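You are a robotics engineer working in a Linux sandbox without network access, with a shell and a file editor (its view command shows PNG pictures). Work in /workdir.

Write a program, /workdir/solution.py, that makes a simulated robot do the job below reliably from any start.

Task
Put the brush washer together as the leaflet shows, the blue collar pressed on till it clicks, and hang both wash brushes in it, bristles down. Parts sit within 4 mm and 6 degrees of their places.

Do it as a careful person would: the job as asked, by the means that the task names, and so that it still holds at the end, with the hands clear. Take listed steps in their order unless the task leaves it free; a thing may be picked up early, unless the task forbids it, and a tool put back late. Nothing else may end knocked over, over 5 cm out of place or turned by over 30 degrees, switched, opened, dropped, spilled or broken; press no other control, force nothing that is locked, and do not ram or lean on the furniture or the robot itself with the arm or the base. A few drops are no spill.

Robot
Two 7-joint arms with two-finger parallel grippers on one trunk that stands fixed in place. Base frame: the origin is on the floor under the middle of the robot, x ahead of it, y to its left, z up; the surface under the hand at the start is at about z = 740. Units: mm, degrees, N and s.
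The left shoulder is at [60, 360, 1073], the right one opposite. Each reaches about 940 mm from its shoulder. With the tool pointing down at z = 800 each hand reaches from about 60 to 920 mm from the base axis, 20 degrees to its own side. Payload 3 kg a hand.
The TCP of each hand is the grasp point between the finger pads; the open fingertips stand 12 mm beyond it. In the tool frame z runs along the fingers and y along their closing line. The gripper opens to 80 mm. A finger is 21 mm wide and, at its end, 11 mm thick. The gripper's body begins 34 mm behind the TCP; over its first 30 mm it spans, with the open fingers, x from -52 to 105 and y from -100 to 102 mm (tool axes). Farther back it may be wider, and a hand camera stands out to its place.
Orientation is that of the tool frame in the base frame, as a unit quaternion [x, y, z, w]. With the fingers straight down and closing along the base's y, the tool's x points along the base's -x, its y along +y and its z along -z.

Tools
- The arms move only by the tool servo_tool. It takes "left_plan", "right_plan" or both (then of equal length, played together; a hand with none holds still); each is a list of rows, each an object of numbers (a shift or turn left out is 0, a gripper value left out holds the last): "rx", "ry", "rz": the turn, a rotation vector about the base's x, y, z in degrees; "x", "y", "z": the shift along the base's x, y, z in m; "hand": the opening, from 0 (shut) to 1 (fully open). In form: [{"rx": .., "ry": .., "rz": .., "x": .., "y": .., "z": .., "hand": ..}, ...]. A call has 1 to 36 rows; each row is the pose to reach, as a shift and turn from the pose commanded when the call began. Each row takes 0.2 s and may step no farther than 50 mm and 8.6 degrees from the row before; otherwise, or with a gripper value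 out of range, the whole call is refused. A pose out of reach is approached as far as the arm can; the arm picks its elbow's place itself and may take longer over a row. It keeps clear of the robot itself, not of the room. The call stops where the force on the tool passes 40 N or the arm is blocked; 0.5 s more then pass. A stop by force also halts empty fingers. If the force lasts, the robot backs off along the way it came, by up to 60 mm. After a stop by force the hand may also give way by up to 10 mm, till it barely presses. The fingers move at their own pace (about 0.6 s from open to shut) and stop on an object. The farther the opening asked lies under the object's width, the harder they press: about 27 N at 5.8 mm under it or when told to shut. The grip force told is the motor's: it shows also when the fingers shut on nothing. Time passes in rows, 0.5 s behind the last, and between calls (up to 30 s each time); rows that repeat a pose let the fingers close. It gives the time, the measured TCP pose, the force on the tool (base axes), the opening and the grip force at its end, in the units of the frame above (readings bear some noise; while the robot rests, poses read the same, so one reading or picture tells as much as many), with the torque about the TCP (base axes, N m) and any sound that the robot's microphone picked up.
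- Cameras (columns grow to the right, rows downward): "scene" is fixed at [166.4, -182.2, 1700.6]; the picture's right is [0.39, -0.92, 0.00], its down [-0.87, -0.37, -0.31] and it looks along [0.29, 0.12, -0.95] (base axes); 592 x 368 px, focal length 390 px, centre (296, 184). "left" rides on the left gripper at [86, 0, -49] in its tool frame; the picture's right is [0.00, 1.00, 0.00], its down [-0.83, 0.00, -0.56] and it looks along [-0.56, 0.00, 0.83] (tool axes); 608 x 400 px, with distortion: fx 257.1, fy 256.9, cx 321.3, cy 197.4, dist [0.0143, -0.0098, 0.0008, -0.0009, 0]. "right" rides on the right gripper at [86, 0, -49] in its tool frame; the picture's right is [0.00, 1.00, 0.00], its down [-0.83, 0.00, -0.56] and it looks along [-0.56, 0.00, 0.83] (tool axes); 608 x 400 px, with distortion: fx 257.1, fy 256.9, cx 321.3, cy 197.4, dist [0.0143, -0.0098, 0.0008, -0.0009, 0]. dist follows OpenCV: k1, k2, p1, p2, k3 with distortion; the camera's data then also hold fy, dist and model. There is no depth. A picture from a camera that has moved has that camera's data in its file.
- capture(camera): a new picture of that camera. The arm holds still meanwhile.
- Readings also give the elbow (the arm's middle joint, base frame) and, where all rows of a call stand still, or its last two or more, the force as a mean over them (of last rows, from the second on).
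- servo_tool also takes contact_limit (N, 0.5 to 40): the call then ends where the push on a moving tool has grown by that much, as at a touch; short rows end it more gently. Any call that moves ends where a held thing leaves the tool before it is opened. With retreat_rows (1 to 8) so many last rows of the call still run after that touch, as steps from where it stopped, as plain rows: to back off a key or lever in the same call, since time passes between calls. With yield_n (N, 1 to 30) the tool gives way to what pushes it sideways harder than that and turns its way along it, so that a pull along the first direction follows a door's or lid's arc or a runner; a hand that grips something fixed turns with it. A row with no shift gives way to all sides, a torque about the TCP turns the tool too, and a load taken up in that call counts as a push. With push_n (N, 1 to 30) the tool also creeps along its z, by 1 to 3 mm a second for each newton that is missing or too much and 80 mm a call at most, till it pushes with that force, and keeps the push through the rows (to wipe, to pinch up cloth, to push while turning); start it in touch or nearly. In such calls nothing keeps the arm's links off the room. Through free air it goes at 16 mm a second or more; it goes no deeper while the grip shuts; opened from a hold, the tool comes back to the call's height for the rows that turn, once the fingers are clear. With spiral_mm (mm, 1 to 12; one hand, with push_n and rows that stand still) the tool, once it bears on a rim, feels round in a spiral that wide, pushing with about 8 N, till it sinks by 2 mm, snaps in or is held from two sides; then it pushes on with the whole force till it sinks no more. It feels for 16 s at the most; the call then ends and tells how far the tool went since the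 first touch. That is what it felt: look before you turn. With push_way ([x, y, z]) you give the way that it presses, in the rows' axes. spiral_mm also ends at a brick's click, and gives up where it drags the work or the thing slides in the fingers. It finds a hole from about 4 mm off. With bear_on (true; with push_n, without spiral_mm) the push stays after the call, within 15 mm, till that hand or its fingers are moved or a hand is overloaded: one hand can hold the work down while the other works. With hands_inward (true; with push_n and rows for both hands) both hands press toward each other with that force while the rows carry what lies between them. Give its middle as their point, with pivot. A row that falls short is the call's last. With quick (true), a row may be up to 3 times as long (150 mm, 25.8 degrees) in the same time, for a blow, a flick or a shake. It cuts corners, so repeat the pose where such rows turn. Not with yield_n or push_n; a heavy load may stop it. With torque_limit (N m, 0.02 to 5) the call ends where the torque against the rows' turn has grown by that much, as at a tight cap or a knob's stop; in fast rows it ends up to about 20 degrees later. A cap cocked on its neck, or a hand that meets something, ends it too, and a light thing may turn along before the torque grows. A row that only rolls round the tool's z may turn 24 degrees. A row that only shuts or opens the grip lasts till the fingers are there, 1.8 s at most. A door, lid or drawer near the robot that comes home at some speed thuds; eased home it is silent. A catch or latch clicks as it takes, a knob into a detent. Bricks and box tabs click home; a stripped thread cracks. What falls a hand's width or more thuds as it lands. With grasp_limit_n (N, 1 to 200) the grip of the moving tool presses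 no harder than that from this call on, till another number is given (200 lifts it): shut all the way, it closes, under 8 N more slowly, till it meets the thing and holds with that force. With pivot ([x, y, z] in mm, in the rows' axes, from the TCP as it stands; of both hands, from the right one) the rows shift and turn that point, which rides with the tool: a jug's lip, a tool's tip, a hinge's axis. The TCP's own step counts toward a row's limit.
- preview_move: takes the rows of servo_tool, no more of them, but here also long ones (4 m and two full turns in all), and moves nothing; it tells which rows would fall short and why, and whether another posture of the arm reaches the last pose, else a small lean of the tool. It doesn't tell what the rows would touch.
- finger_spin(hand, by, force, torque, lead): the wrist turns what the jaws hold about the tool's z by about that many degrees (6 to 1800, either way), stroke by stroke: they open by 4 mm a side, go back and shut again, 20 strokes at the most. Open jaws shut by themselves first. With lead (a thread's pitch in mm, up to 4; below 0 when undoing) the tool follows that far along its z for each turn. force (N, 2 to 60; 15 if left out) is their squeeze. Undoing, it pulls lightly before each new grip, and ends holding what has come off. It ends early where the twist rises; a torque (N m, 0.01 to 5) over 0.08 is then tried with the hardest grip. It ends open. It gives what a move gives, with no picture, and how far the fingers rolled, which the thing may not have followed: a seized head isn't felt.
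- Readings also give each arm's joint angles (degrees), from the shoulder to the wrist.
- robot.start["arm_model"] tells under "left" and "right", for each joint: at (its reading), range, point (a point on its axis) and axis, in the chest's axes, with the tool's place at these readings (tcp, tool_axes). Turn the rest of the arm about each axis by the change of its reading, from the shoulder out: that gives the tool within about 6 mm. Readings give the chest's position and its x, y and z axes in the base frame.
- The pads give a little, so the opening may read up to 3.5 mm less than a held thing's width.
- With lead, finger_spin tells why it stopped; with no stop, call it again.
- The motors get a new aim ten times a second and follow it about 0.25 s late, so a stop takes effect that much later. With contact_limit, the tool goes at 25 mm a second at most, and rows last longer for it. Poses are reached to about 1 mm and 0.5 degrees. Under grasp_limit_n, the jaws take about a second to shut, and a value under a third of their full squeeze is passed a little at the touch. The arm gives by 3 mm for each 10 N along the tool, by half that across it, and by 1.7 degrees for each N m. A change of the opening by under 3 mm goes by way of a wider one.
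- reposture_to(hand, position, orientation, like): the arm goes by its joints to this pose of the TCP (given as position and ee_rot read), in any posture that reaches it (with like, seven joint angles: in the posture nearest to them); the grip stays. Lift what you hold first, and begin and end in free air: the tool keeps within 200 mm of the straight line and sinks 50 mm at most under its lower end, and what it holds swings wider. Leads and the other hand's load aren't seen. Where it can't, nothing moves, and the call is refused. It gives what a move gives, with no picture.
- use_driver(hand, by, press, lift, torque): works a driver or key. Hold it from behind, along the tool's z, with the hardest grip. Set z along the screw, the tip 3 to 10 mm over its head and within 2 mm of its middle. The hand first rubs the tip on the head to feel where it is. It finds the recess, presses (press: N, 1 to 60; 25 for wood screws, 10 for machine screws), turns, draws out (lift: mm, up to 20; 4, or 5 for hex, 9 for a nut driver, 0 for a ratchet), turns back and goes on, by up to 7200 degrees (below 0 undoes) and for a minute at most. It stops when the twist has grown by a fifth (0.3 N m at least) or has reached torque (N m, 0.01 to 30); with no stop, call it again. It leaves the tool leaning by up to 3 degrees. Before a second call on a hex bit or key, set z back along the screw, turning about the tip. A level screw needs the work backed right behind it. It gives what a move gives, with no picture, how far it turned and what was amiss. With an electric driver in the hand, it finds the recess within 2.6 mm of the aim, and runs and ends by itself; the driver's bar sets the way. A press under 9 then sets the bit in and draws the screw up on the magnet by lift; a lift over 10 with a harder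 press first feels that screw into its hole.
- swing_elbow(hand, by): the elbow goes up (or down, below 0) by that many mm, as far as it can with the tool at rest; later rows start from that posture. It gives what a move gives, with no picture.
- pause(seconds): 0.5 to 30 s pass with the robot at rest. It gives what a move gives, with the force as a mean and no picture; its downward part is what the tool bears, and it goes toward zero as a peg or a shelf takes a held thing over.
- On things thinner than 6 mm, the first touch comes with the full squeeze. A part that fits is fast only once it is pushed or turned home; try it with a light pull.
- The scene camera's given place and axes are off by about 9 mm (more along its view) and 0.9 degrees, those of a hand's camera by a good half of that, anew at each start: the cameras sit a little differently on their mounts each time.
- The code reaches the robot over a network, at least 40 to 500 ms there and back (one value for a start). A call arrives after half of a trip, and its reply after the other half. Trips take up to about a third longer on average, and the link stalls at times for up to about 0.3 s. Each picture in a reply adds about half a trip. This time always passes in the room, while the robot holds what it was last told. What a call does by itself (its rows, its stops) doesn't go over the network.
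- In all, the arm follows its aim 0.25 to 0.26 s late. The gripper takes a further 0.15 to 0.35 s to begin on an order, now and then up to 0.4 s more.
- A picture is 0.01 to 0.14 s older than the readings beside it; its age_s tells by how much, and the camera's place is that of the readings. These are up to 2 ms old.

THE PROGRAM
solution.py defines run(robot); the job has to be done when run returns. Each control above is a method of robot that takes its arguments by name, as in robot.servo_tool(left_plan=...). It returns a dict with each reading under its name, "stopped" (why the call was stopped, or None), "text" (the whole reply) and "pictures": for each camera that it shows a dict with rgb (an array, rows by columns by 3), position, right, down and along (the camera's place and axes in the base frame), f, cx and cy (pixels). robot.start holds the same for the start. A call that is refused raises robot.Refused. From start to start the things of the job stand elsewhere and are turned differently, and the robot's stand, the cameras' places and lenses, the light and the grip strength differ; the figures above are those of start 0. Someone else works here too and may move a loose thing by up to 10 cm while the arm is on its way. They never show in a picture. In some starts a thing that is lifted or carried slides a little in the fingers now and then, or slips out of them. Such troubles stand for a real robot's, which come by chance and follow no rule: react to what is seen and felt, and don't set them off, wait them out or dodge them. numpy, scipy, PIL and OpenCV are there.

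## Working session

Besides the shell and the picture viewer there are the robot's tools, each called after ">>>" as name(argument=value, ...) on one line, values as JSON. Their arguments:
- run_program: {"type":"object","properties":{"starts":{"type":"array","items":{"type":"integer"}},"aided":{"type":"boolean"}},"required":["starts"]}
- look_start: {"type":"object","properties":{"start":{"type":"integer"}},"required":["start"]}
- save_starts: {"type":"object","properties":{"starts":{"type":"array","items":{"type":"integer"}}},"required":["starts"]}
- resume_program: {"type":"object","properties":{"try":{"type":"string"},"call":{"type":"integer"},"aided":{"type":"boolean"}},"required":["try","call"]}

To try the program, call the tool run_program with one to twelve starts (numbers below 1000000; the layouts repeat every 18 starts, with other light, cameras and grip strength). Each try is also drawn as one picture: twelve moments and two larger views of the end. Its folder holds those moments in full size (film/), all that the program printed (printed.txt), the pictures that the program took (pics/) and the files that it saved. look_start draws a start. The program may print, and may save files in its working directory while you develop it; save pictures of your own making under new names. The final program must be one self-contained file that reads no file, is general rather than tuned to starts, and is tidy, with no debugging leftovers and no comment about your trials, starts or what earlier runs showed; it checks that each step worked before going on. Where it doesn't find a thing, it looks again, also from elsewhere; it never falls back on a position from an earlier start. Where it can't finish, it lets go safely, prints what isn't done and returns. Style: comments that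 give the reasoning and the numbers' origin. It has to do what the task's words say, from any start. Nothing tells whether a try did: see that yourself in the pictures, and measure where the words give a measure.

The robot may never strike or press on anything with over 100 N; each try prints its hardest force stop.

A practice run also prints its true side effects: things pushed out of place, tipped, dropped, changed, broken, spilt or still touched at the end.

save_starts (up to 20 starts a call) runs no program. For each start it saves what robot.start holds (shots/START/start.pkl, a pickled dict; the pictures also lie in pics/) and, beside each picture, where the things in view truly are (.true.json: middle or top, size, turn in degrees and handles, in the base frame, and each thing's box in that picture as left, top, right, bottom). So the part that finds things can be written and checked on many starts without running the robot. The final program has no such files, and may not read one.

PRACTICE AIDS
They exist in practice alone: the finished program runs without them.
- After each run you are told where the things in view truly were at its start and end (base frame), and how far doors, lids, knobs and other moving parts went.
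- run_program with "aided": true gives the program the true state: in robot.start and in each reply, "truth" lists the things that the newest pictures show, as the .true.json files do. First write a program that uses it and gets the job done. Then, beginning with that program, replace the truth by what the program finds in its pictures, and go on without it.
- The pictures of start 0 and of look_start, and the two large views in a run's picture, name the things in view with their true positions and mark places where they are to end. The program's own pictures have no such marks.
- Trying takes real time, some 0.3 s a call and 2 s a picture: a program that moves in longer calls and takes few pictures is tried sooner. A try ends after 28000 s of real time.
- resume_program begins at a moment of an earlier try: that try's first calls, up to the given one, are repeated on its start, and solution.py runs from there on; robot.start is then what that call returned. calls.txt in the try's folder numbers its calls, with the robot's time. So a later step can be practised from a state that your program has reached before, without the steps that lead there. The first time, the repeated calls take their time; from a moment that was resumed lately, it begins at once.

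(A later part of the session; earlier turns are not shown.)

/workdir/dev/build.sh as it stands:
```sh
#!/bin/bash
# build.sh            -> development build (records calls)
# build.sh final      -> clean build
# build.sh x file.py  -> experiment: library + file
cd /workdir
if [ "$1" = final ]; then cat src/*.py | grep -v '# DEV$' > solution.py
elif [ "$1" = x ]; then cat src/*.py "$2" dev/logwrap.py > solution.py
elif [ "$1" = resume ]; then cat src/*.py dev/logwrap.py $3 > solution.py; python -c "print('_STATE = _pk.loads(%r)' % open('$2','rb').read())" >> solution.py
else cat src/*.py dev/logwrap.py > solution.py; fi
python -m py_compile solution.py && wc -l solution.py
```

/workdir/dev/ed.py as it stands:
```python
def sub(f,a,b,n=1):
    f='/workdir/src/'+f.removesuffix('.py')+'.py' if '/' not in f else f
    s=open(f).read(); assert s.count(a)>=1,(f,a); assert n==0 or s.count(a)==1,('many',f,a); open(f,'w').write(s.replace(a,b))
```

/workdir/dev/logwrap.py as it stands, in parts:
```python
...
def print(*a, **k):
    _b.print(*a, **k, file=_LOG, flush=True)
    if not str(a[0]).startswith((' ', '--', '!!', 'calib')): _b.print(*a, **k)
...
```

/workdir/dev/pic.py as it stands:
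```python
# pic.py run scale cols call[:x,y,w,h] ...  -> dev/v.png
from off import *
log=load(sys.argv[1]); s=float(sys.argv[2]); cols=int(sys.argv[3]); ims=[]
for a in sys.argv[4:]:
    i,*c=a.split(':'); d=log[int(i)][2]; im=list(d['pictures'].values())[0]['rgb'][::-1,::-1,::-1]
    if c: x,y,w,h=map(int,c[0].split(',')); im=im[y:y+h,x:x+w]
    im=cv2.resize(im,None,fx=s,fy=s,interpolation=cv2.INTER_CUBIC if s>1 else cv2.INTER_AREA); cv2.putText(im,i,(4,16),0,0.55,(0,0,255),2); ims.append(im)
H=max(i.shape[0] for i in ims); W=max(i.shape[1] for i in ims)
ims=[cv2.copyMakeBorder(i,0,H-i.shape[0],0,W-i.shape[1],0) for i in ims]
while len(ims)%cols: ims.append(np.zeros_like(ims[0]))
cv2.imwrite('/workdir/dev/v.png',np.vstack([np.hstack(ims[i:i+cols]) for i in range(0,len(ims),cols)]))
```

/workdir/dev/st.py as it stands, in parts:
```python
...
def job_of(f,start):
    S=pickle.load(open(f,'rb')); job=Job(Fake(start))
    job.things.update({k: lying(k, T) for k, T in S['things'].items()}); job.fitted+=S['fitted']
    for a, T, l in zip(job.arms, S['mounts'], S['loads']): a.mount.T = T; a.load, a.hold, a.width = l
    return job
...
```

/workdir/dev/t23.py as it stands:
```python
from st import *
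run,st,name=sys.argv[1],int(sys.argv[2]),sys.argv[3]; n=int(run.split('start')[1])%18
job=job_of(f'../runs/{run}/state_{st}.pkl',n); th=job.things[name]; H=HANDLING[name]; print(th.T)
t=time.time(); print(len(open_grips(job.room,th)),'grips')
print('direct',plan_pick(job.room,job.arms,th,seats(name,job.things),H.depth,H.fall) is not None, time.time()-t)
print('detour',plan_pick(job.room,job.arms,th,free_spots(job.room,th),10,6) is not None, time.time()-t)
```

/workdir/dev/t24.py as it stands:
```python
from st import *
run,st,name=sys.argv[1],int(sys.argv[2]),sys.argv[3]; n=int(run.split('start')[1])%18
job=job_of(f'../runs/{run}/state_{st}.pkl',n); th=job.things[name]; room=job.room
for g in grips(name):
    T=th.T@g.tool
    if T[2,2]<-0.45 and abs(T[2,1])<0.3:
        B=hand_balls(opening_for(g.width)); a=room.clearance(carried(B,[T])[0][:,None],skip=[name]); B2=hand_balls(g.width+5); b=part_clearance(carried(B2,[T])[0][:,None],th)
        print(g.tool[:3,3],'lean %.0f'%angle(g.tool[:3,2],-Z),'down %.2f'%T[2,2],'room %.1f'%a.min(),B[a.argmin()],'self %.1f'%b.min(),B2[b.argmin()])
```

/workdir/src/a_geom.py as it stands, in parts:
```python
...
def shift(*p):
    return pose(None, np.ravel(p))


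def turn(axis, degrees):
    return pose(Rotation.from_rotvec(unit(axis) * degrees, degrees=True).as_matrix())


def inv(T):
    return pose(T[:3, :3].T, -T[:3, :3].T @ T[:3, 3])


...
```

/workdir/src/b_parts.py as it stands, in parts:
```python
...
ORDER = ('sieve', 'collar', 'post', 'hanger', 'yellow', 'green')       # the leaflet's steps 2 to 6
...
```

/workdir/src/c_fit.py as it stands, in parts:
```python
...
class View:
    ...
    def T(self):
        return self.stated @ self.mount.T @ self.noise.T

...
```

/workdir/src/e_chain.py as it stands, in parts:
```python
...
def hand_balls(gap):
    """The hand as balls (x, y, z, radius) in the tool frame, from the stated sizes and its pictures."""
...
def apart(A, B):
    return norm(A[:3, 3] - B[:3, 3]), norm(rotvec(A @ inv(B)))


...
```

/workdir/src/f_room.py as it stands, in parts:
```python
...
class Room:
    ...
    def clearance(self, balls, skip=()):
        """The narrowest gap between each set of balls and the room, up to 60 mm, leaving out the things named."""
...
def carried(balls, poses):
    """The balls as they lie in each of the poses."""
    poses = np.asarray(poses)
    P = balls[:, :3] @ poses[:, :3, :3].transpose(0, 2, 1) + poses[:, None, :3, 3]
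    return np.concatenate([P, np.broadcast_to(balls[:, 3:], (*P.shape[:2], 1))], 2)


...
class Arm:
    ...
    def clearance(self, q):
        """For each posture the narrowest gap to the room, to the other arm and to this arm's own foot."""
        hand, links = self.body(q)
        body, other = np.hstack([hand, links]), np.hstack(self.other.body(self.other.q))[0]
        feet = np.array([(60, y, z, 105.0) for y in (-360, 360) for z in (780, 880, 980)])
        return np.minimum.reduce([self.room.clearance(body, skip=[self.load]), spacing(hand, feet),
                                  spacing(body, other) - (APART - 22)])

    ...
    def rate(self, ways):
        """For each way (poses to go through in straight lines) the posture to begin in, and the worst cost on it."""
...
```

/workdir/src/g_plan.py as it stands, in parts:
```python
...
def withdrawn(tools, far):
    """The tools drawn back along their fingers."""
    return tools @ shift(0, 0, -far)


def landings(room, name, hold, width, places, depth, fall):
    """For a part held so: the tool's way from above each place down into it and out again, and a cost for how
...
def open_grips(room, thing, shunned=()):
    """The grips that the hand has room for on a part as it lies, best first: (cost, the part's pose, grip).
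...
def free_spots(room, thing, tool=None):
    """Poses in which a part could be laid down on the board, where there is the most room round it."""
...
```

```bash
cd /workdir/dev; export OMP_NUM_THREADS=1; cat st.py; python - <<'E'
from ed import sub
sub('d_find',"""    if name == 'post' and abs(T[2, 2]) < 0.9:       # on one of its faces
""","""    if name != 'hanger' and abs(T[2, 2]) < 0.9:     # the post lies on a face; round parts are given the same roll
""")
E
./build.sh; python t23.py 020_start43 48 sieve; python t24.py 020_start43 48 sieve
```

```text
from off import *
from fake import Fake
def job_of(f,start):
    S=pickle.load(open(f,'rb')); job=Job(Fake(start))
    job.things.update({k: lying(k, T) for k, T in S['things'].items()}); job.fitted+=S['fitted']
    for a, T, l in zip(job.arms, S['mounts'], S['loads']): a.mount.T = T; a.load, a.hold, a.width = l
    return job
def view_at(log,job,i):
    st=next(log[k][2] for k in range(i,-1,-1) if 'left_position' in log[k][2]); h=log[i][1]['camera']
    for a in job.arms: a.read(st)
    return View(log[i][2]['pictures'][h],h,job.arms[h=='right'].mount,{a.hand:a.T for a in job.arms},{a.hand:a.gap for a in job.arms})
1920 solution.py
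[[  0.05   0.99   0.11 454.19]
 [  0.42  -0.12   0.9  261.44]
 [  0.91   0.    -0.42 791.64]
 [  0.     0.     0.     1.  ]]
0 grips
direct False 0.12497472763061523
detour False 0.313662052154541
[ 0.  0. 77.] lean 60 down -0.57 room -40.6 [ 89.  -4. -53.  17.] self 2.6 [-7.5 11.8  3.   3. ]
[ 0.  0. 45.] lean 60 down -0.57 room -27.0 [ 89.  -4. -53.  17.] self 2.5 [ 7.5 -8.  -4.   3. ]
[ 0.  0. 53.] lean 60 down -0.57 room -30.4 [ 89.  -4. -53.  17.] self 1.4 [ 7.5  8.  -4.   3. ]
[ 0.  0. 45.] lean 66 down -0.66 room -16.9 [ 89.  -4. -53.  17.] self 2.5 [-7.5  8.   3.   3. ]
[ 0.  0. 53.] lean 66 down -0.66 room -20.3 [ 89.  -4. -53.  17.] self 1.5 [ 7.5 -8.  -4.   3. ]
[ 0.  0. 45.] lean 75 down -0.77 room -1.1 [ 89.  -4. -53.  17.] self 2.6 [-7.5  8.   3.   3. ]
[ 0.  0. 53.] lean 75 down -0.77 room -4.5 [ 89.  -4. -53.  17.] self 1.7 [ 7.5  8.  -4.   3. ]
[ 0.  0. 77.] lean 60 down -0.57 room -12.6 [ -8. -95. -42.  14.] self 2.6 [  7.5 -11.8   3.    3. ]
[ 0.  0. 45.] lean 60 down -0.57 room -11.8 [-24. -95. -42.  14.] self 2.5 [-7.5  8.  -4.   3. ]
[ 0.  0. 53.] lean 60 down -0.57 room -14.2 [-24. -95. -42.  14.] self 1.4 [-7.5  8.  -4.   3. ]
[ 0.  0. 45.] lean 66 down -0.66 room -7.2 [-24. -95. -42.  14.] self 2.5 [7.5 8.  3.  3. ]
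[ 0.  0. 53.] lean 66 down -0.66 room -10.9 [-24. -95. -42.  14.] self 1.5 [-7.5  8.  -4.   3. ]
[ 0.  0. 45.] lean 75 down -0.77 room 0.1 [-24. -95. -42.  14.] self 2.6 [7.5 8.  3.  3. ]
[ 0.  0. 53.] lean 75 down -0.77 room -3.6 [-24. -95. -42.  14.] self 1.7 [-7.5  8.  -4.   3. ]
```

```bash
cd /workdir/dev; export OMP_NUM_THREADS=1; grep -h "^   gap" ../runs/020_*/log.txt | awk '{print $2}' | sort -n | uniq -c | tr '\n' ';'; python - <<'E'
from ed import sub
sub('g_plan',"for lean in (60, 66, 75) for z in (45, 53)]","for lean in (66, 75, 90) for z in (45, 53)]")
sub('g_plan',"""    if name in ('sieve', 'collar', 'hanger'):
        attitudes = [np.eye(4)] + [turn(X, 90), turn(X, -90)] * (name == 'hanger')
""","""    if name in ('sieve', 'collar', 'hanger'):       # a sieve set down on its rim rights itself
        attitudes = [turn(X, roll) for roll in {'sieve': (0, 25), 'collar': (0,), 'hanger': (0, 90, -90)}[name]]
""")
E
./build.sh; python t23.py 020_start43 48 sieve
```

```text
      1 6.8;      1 6.9;      1 8.9;      4 9.0;      3 9.1;      1 9.4;      2 9.5;      1 9.6;      1 11.7;      2 11.8;      2 11.9;      3 12.0;      1 12.1;      2 12.2;      1 12.3;      1 12.5;      1 12.6;      2 12.8;      3 12.9;      5 13.0;      5 13.1;      1 13.2;      2 13.3;      2 13.4;      2 18.2;      2 18.3;      1 18.4;      4 18.6;      2 18.7;      2 18.8;      3 56.5;      1 56.6;      1 56.7;      1 56.8;      1 57.1;      2 57.3;      1 57.7;      1 57.9;      1 58.0;      1 58.3;1920 solution.py
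[[  0.05   0.99   0.11 454.19]
 [  0.42  -0.12   0.9  261.44]
 [  0.91   0.    -0.42 791.64]
 [  0.     0.     0.     1.  ]]
1 grips
direct False 0.5403854846954346
detour False 1.2617051601409912
```

```bash
cd /workdir/dev; export OMP_NUM_THREADS=1; python t24.py 020_start43 48 sieve; cat > t25.py <<'E'
from st import *
run,st,name=sys.argv[1],int(sys.argv[2]),sys.argv[3]; n=int(run.split('start')[1])%18
job=job_of(f'../runs/{run}/state_{st}.pkl',n); th=job.things[name]; room=job.room
for k,t in job.things.items(): print(k,t.middle, t.T[:3,2])
K=open_grips(room,th); P=free_spots(room,th); print(len(P))
for c,lie,g in K:
    T=lie@g.tool; ways,tight=landings(room,name,inv(g.tool),g.width,P,10,6); print(c,g.tool[:3,3],T[:3,2],np.isfinite(tight).sum())
    for arm in job.arms:
        print(arm.hand, arm.rate(np.array([[withdrawn(T,70),T,shift(0,0,60)@T]]))[1], arm.rate(ways[np.isfinite(tight)])[1] if np.isfinite(tight).any() else None)
E
python t25.py 020_start43 48 sieve; python pic.py ../runs/020_start43 1 3 45 46 47 2>&1 | tail -2
```

```text
[ 0.  0. 77.] lean 60 down -0.57 room -40.6 [ 89.  -4. -53.  17.] self 2.6 [-7.5 11.8  3.   3. ]
[ 0.  0. 45.] lean 66 down -0.66 room -16.9 [ 89.  -4. -53.  17.] self 2.5 [-7.5  8.   3.   3. ]
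[ 0.  0. 53.] lean 66 down -0.66 room -20.3 [ 89.  -4. -53.  17.] self 1.5 [ 7.5 -8.  -4.   3. ]
[ 0.  0. 45.] lean 75 down -0.77 room -1.1 [ 89.  -4. -53.  17.] self 2.6 [-7.5  8.   3.   3. ]
[ 0.  0. 53.] lean 75 down -0.77 room -4.5 [ 89.  -4. -53.  17.] self 1.7 [ 7.5  8.  -4.   3. ]
[ 0.  0. 45.] lean 90 down -0.91 room 6.5 [  9.5 -20.5  11.    1. ] self -3.9 [-24.   0. -42.  13.]
[ 0.  0. 53.] lean 90 down -0.91 room 3.1 [  9.5 -20.5  11.    1. ] self 0.1 [-36.   0. -41.   5.]
[ 0.  0. 77.] lean 60 down -0.57 room -12.6 [ -8. -95. -42.  14.] self 2.6 [  7.5 -11.8   3.    3. ]
[ 0.  0. 45.] lean 66 down -0.66 room -7.2 [-24. -95. -42.  14.] self 2.5 [7.5 8.  3.  3. ]
[ 0.  0. 53.] lean 66 down -0.66 room -10.9 [-24. -95. -42.  14.] self 1.5 [-7.5  8.  -4.   3. ]
[ 0.  0. 45.] lean 75 down -0.77 room 0.1 [-24. -95. -42.  14.] self 2.6 [7.5 8.  3.  3. ]
[ 0.  0. 53.] lean 75 down -0.77 room -3.6 [-24. -95. -42.  14.] self 1.7 [-7.5  8.  -4.   3. ]
[ 0.  0. 45.] lean 90 down -0.91 room 6.5 [-9.5 20.5 11.   1. ] self -3.9 [ 24.   0. -42.  13.]
[ 0.  0. 53.] lean 90 down -0.91 room 3.1 [-9.5 20.5 11.   1. ] self 2.5 [-7.5 -8.   3.   3. ]
pot [430.31 101.99 789.02] [-0. -0.  1.]
board [546.15 129.39 751.02] [ 0. -0.  1.]
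leaflet [766.98 227.53 739.56] [-0.  0.  1.]
collar [589.64 345.45 762.16] [0.   0.01 1.  ]
hanger [722.58 -60.29 745.13] [-0.15  0.    0.99]
yellow [478.54  -0.16 765.28] [-1.    0.01  0.  ]
green [477.71 -65.39 764.84] [-1.    0.01  0.  ]
post [656.69 133.99 763.01] [ 0.02  1.   -0.01]
sieve [455.53 272.22 786.56] [ 0.11  0.9  -0.42]
32
5.452517277506067 [ 0.  0. 53.] [-0.05 -0.42 -0.91] 0
left [0.78] None
right [inf] None
                                            ~~~~~~~~~~~~~~~~~~~~~~~~~~~~^^^
IndexError: list index out of range
```

```bash
cd /workdir/dev; export OMP_NUM_THREADS=1; python - <<'E'
from ed import sub
sub('g_plan',"""    if name in ('sieve', 'collar', 'hanger'):       # a sieve set down on its rim rights itself
        attitudes = [turn(X, roll) for roll in {'sieve': (0, 25), 'collar': (0,), 'hanger': (0, 90, -90)}[name]]
""","""    if name in ('sieve', 'collar', 'hanger'):       # a sieve set down on its rim rights itself
        attitudes = [np.eye(4)] + {'sieve': [turn(Y, -25)], 'collar': [], 'hanger': [turn(X, 90), turn(X, -90)]}[name]
""")
E
./build.sh; python t23.py 020_start43 48 sieve; ./build.sh resume runs/020_start43/state_48.pkl
```

```text
1920 solution.py
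[[  0.05   0.99   0.11 454.19]
 [  0.42  -0.12   0.9  261.44]
 [  0.91   0.    -0.42 791.64]
 [  0.     0.     0.     1.  ]]
1 grips
direct False 0.6177589893341064
detour False 1.428234338760376
1921 solution.py
```

```bash
cd /workdir/dev; export OMP_NUM_THREADS=1; ./build.sh; python t25.py 020_start43 48 sieve | tail -4; cat >> t25.py <<'E'
    B=hand_balls(g.width+12)
    for p in P[16:20]:
        tool=p@g.tool
        print(p[:3,3],p[:3,2],tool[:3,2])
        for poses in (shift(0,0,5)@tool,tool,withdrawn(tool,45)):
            a=room.clearance(carried(B,[poses])[0][:,None],skip=[name]); print('   ',a.min(),B[a.argmin()])
E
python t25.py 020_start43 48 sieve | tail -16
```

```text
1920 solution.py
32
5.452517277506067 [ 0.  0. 53.] [-0.05 -0.42 -0.91] 0
left [0.78] None
right [inf] None
[462.9  280.39 764.17] [-0.42  0.    0.91] [-0.91  0.   -0.42]
    -9.086738384528758 [ 89.  -4. -53.  17.]
    -14.086738241771059 [ 89.  -4. -53.  17.]
    3.9836510423264784 [ 89.  -4. -53.  17.]
[461.41 283.97 764.17] [-0.3  -0.3   0.91] [-0.64 -0.64 -0.42]
    -9.094406620962673 [ 89.  -4. -53.  17.]
    -14.094406478204974 [ 89.  -4. -53.  17.]
    -4.403876219653599 [ 89.   4. -53.  17.]
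[457.83 285.46 764.17] [-0.   -0.42  0.91] [-0.   -0.91 -0.42]
    -9.106824104392672 [ 89.  -4. -53.  17.]
    -14.106823961634973 [ 89.  -4. -53.  17.]
    12.035084174116605 [ 89.  -4. -53.  17.]
[454.24 283.97 764.17] [ 0.3  -0.3   0.91] [ 0.64 -0.64 -0.42]
    -9.116716841435846 [ 89.  -4. -53.  17.]
    -14.116716698678147 [ 89.  -4. -53.  17.]
    4.895016030608797 [ 89.   4. -53.  17.]
```

```bash
cd /workdir/dev; export OMP_NUM_THREADS=1; python - <<'E'
from ed import sub
sub('g_plan',"for lean in (66, 75, 90) for z in (45, 53)]","for lean in (66, 75, 83) for z in (45, 53)]")
E
./build.sh; python t23.py 020_start43 48 sieve | tail -4; ./build.sh resume runs/020_start43/state_48.pkl
```

```text
1920 solution.py
2 grips
direct False 1.1473288536071777
   plan sieve left cost 6.7 grip at [ 0.  0. 45.] along [-0.99  0.   -0.12] x [-0.12  0.    0.99]
detour True 2.4087560176849365
1921 solution.py
```

>>> resume_program(try="020_start43", call=48)

```text
start 43: the program ran to its end; ended at 705 s after 179 calls; force stops 0; side effects: none; picture: runs/022_start43/film.png
truly, at the start (base frame, mm): washer pot middle [419.0, 100.0, 789.0], turned -166.0 degrees; scrub sieve middle [463.0, 384.0, 785.0], turned 133.0 degrees; square post middle [656.0, 134.0, 764.0], turned 7.0 degrees; brush hanger middle [722.0, -59.0, 753.0], turned -92.0 degrees; green wash brush middle [494.0, -65.0, 765.0], turned -91.0 degrees; yellow wash brush middle [495.0, 0.0, 765.0], turned -91.0 degrees; splash collar middle [590.0, 346.0, 763.0], turned -113.0 degrees; brush washer board middle [546.0, 130.0, 753.0], turned -91.0 degrees
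truly, at the end (base frame, mm): washer pot middle [419.0, 99.0, 789.0], turned -166.0 degrees; scrub sieve middle [430.0, 102.0, 805.0], turned 95.0 degrees; square post middle [372.0, 87.0, 831.0], turned 104.0 degrees; brush hanger middle [411.0, 97.0, 886.0], turned -166.0 degrees; green wash brush middle [448.0, 106.0, 878.0], turned -129.0 degrees; yellow wash brush middle [415.0, 98.0, 879.0], turned 16.0 degrees; splash collar middle [430.0, 102.0, 832.0], turned -153.0 degrees
The brush washer is put together, with both brushes in it.
calls 180 pictures 74 real 651 cpu 101
```

```bash
cd /workdir; head -40 runs/022_start43/log.txt | cut -c1-200
```

```text
-- call 48 clock 180.1 cpu 1 []
   spot sieve 0.92 (array([437.42, 193.02, 763.44]), array([-0.,  0.,  1.]))
   seated sieve [-29.07 -86.55 -11.11] tilt 0.1
   plan sieve left cost 1.9 grip at [ 0.  0. 77.] along [ 0.  0. -1.] x [0. 1. 0.]
   there sieve 0.84 moved 0.5 [-0.1   0.01  0.18  0.13  0.31 -0.  ]
   there sieve 0.85 moved 0.4 [-0.07 -0.09  0.04 -0.12 -0.21 -0.  ]
   gap 11.9 miss [ 1.14  0.73 -0.34 -0.09  0.27 -0.13] [ 0.24 -0.03 -0.01]
   watcher cost 2.7 [ 240.89 -139.08  112.38] jaw [ 0.97  0.24 -0.  ] [  24.1   34.8    4.1   87.1   26.3   78.6 -132.1]
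   held sieve score 0.74 pot 0.81 slid [ 0.27  0.04  0.48  0.02  0.08 -0.  ] off [ -0.17  -0.44 104.67  -0.08   0.26   0.  ] [0.81 0.72 0.84 0.75]
-- call 64 clock 221.2 cpu 13 []
   held sieve score 0.73 pot 0.80 slid [-0.29  0.02 -0.2  -0.02  0.15 -0.  ] off [ 0.59  0.36 72.87  0.1  -0.18  0.  ] [0.83 0.74 0.81 0.75]
   hover h 67.9 off [ 0.3  -0.27  0.    0.07  0.23 -0.  ] F [-0.06  0.15 -0.86] tq [ 0.02  0.01 -0.02] gap 11.9 {}
   lowered h 0.8 off [-0.48  0.24  0.   -0.02  0.16  0.  ] F [ 0.1 -0.7  0.4] tq [-0.01  0.    0.01] gap 11.9 {'stopped in row 6 (left hand)': "the force on the tool changed by as much as was asked; t
   in place sieve 0.68
   seated sieve [ 0.53 -0.7   0.74] tilt 0.3
-- call 73 clock 248.2 cpu 14 ['sieve']
   plan collar left cost 2.0 grip at [ 0.  0. 25.] along [ 0.  0. -1.] x [-0.77  0.64  0.  ]
   there collar 0.80 moved 1.5 [-0.05 -0.18  0.97  0.55 -0.07 -0.  ]
   there collar 0.80 moved 0.3 [-0.27  0.13 -0.03 -0.04 -0.09  0.  ]
   gap 56.5 miss [-0.29  0.26 -0.1  -0.19  0.26 -0.19] [ 0.1  -0.07  0.1 ]
   watcher cost 2.7 [ 240.89 -139.08  112.38] jaw [ 0.97  0.24 -0.  ] [  22.6   35.3    6.1   86.7   25.1   78.3 -131.1]
   held collar score 0.83 pot 0.78 slid [-0.39 -0.12  0.52  0.26 -0.2   0.  ] off [ 0.09 -0.18 47.96 -0.4  -0.28 -0.  ] [0.81 0.82 0.79 0.72]
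-- call 84 clock 280.9 cpu 24 ['sieve']
   held collar score 0.80 pot 0.72 slid [-0.04  0.13 -0.08 -0.04  0.02  0.  ] off [-0.18 -0.4  15.94  0.07 -0.06  0.  ] [0.81 0.85 0.76 0.6 ]
   hover h 11.2 off [-0.43  1.36  0.    0.14 -0.15  0.  ] F [-0.51  0.24 -0.22] tq [-0.04 -0.01  0.  ] gap 56.4 {}
   lowered h 7.1 off [-0.58  0.77  0.    0.14 -0.15  0.  ] F [-0.6  0.   0.5] tq [ 0.05 -0.03  0.  ] gap 56.4 {'stopped in row 2 (left hand)': "the force on the tool changed by as much as was asked; t
   held collar score 0.81 pot 0.70 slid [-0.36  0.03 -0.32  0.15 -0.1   0.  ] off [ 0.45  0.03 15.46 -0.11  0.25  0.  ] [0.82 0.84 0.77 0.57]
   hover h 10.9 off [ 0.86  0.02  0.   -0.01 -0.25 -0.  ] F [ 0.16 -0.09 -0.37] tq [ 0.02 -0.02 -0.01] gap 56.4 {}
      heard snap
   lowered h 0.2 off [-0.01 -0.17  0.   -0.01 -0.25 -0.  ] F [ 1.  -1.8 -0.2] tq [ 0.   -0.07 -0.03] gap 56.4 {'heard': 'snap', 'stopped in row 4 (left hand)': "the force on the tool changed by as muc
   held collar score 0.81 pot 0.74 slid [ 0.27  0.09  0.01 -0.15  0.12 -0.  ] off [-0.17  0.    0.15  0.14 -0.13  0.  ] [0.86 0.75 0.75 0.64]
   in place collar 0.79
   seated collar [-0.11 -0.18  0.05] tilt 0.1
-- call 100 clock 315.6 cpu 26 ['sieve', 'collar']
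   plan post left cost 5.8 grip at [ 7.  0. 86.] along [-0.87  0.   -0.48] x [-0.48  0.    0.87]
   there post 0.74 moved 2.1 [-0.15 -0.69 -0.11  0.34  0.74 -0.01]
   there post 0.66 moved 1.6 [ 0.48 -0.41 -1.45  0.03  0.02 -0.  ]
   gap 9.0 miss [-0.33  0.52  0.5  -0.11 -0.03 -0.13] [ 0.04 -0.04 -0.02]
      follow right [  4. -29.  92. 144. -16.  52.  62.] [ 70.   1.  27. 142. -46.  67.  85.] (1.443152536543985, 0.3658597686762719) False
   watcher cost 2.8 [-331.37  -88.79  138.6 ] jaw [0.97 0.25 0.  ] [ 59.4   1.5  37.2 141.6 -46.3  66.6  85.1]
```

View /workdir/runs/022_start43/film.png

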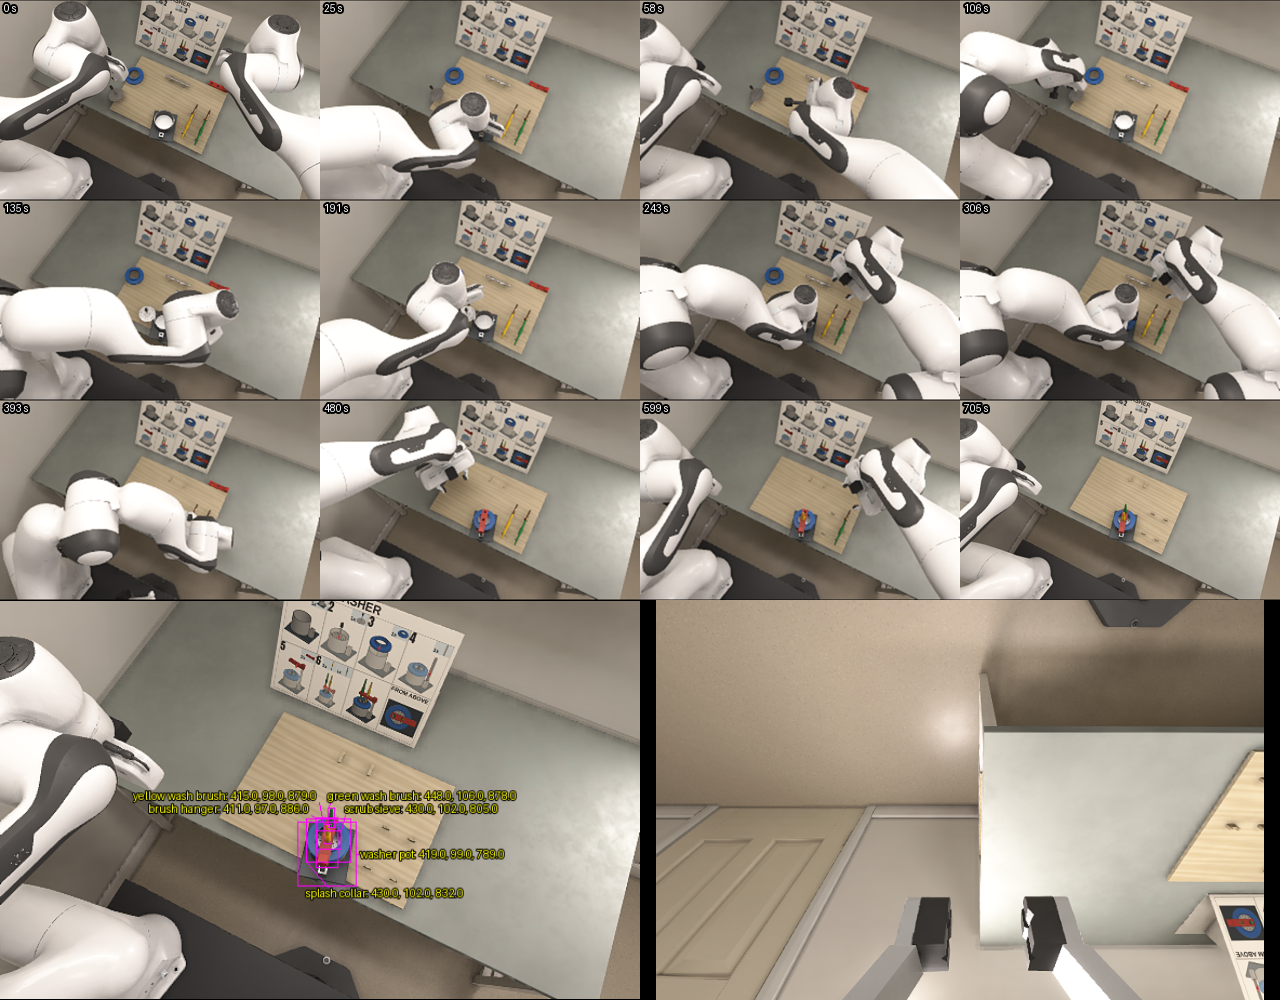

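```bash
cd /workdir; grep -H -A1 "lost:" runs/01[5-9]*/log.txt runs/020*/log.txt | grep -v "^--" | cut -c1-230 | sed 's/runs\///; s/\/log.txt//' | head -40; cat dev/lg.py
```

```text
016_start22:      lost: stopped in row 9 (left hand): the held thing left the tool; the commanded pose is now the measured one 0.0 [654.8 238.2 936.5] {'heard': 'thud', 'stopped in row 9 (left hand)': 'the held thing 
016_start22-collar: the collar has slipped out of the fingers
016_start22:      lost: stopped in row 6 (right hand): the held thing left the tool; the commanded pose is now the measured one 0.1 [663.4  -9.3 874.2] {'stopped in row 6 (right hand)': 'the held thing left the tool; 
016_start22-hanger: the hanger has slipped out of the fingers
017_start34:      lost: stopped in row 10 (left hand): the held thing left the tool; the commanded pose is now the measured one 0.0 [594.7   1.5 944.3] {'stopped in row 10 (left hand)': 'the held thing left the tool; 
017_start34-sieve: the sieve has slipped out of the fingers
017_start35:      lost: stopped in row 4 (right hand): the held thing left the tool; the commanded pose is now the measured one 0.2 [400.7   8.1 800.3] {'stopped in row 4 (right hand)': 'the held thing left the tool; 
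017_start35-post: the post has slipped out of the fingers
017_start35:      lost: stopped in row 8 (right hand): the held thing left the tool; the commanded pose is now the measured one 0.0 [645.7 -40.4 893.6] {'stopped in row 8 (right hand)': 'the held thing left the tool; 
017_start35-hanger: the hanger has slipped out of the fingers
018_start24:      lost: stopped in row 15 (left hand): the held thing left the tool; the commanded pose is now the measured one 0.0 [577.9  36.2 910.5] {'heard': 'thud', 'stopped in row 15 (left hand)': 'the held thin
018_start24-collar: the collar has slipped out of the fingers
018_start30:      lost: stopped in row 10 (left hand): the held thing left the tool; the commanded pose is now the measured one 0.1 [574.  204.  902.8] {'stopped in row 10 (left hand)': 'the held thing left the tool; 
018_start30-collar: the collar has slipped out of the fingers
018_start50:      lost: stopped in row 7 (left hand): the held thing left the tool; the commanded pose is now the measured one 0.0 [578.7 303.3 884.3] {'stopped in row 7 (left hand)': 'the held thing left the tool; th
018_start50-sieve: the sieve has slipped out of the fingers
018_start50:      lost: stopped in row 14 (right hand): the held thing left the tool; the commanded pose is now the measured one 0.1 [649.3  23.2 906.3] {'heard': 'thud', 'stopped in row 14 (right hand)': 'the held th
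018_start50-post: the post has slipped out of the fingers
018_start53:      lost: stopped in row 4 (left hand): the held thing left the tool; the commanded pose is now the measured one 0.0 [701.2  79.9 813.2] {'stopped in row 4 (left hand)': 'the held thing left the tool; th
018_start53-post: the post has slipped out of the fingers
020_start36:      lost: stopped in row 9 (left hand): the held thing left the tool; the commanded pose is now the measured one 0.1 [517.9   0.5 907.6] {'stopped in row 9 (left hand)': 'the held thing left the tool; th
020_start36-collar: the collar has slipped out of the fingers
020_start36:      lost: stopped in row 9 (left hand): the held thing left the tool; the commanded pose is now the measured one 0.1 [510.4 -30.9 903.2] {'stopped in row 9 (left hand)': 'the held thing left the tool; th
020_start36-collar: the collar has slipped out of the fingers
020_start42:      lost: stopped in row 7 (right hand): the held thing left the tool; the commanded pose is now the measured one 0.0 [765.  -60.2 829. ] {'stopped in row 7 (right hand)': 'the held thing left the tool; 
020_start42-post: the post has slipped out of the fingers
020_start43:      lost: stopped in row 14 (left hand): the held thing left the tool; the commanded pose is now the measured one 0.3 [435.6 116.2 944.1] {'heard': 'thud', 'stopped in row 14 (left hand)': 'the held thin
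020_start43-sieve: the sieve has slipped out of the fingers
020_start48:      lost: stopped in row 8 (left hand): the held thing left the tool; the commanded pose is now the measured one 0.0 [626.   89.  912.1] {'stopped in row 8 (left hand)': 'the held thing left the tool; th
020_start48-hanger: the hanger has slipped out of the fingers
from off import *
log=load(sys.argv[1]); a,b=int(sys.argv[2]),int(sys.argv[3])
for i,(n,kw,d) in list(enumerate(log))[a:b+1]:
    h=kw.get('hand') or kw.get('camera') or ('left' if 'left_plan' in kw else 'right')
    print(i,n,h,{k:(len(v) if k.endswith('plan') else v) for k,v in kw.items() if k not in('position','orientation','like','hand','camera')},d.get('clock'),d.get(h+'_position'),'F',d.get(h+'_force'),'tq',d.get(h+'_torque'),'gap',d.get(h+'_finger_gap'),(d.get('stopped') or '')[:150],{k[:40]:str(v)[:100] for k,v in d.items() if k not in ('text','pictures','clock','stopped','taken','truth') and not k.startswith(('left_','right_','chest','stopped')) and 'allow' not in k} or '')
```

```bash
cd /workdir/dev; cat > x_drop.py <<'E'


# ---- development only: let go of each part once early on its way, to rehearse the recovery
_rng = np.random.default_rng()
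_LEFT = {n: _rng.uniform(40, 230) for n in ORDER}
_play = Arm.play
def _dropping(self, poses, opening=None, **options):
    globals()['_MAXN'] = 22
    poses, name, last = list(poses), self.load, self.T
    if name in _LEFT:
        for i, T in enumerate(poses):
            _LEFT[name] -= apart(last, T)[0]; last = T
            if _LEFT[name] < 0:
                del _LEFT[name]
                if i and _play(self, poses[:i], opening, **options): return True
                print('      letting go of', name, 'at', T[:3, 3])
                _play(self, (poses[i:i + 3] + [poses[-1]] * 3)[:3], min(80, self.width + 8))
                _play(self, [self.T] * 5, 0)
                return
    return _play(self, poses, opening, **options)
Arm.play = _dropping
E
./build.sh x dev/x_drop.py
```

```text
1941 solution.py
```

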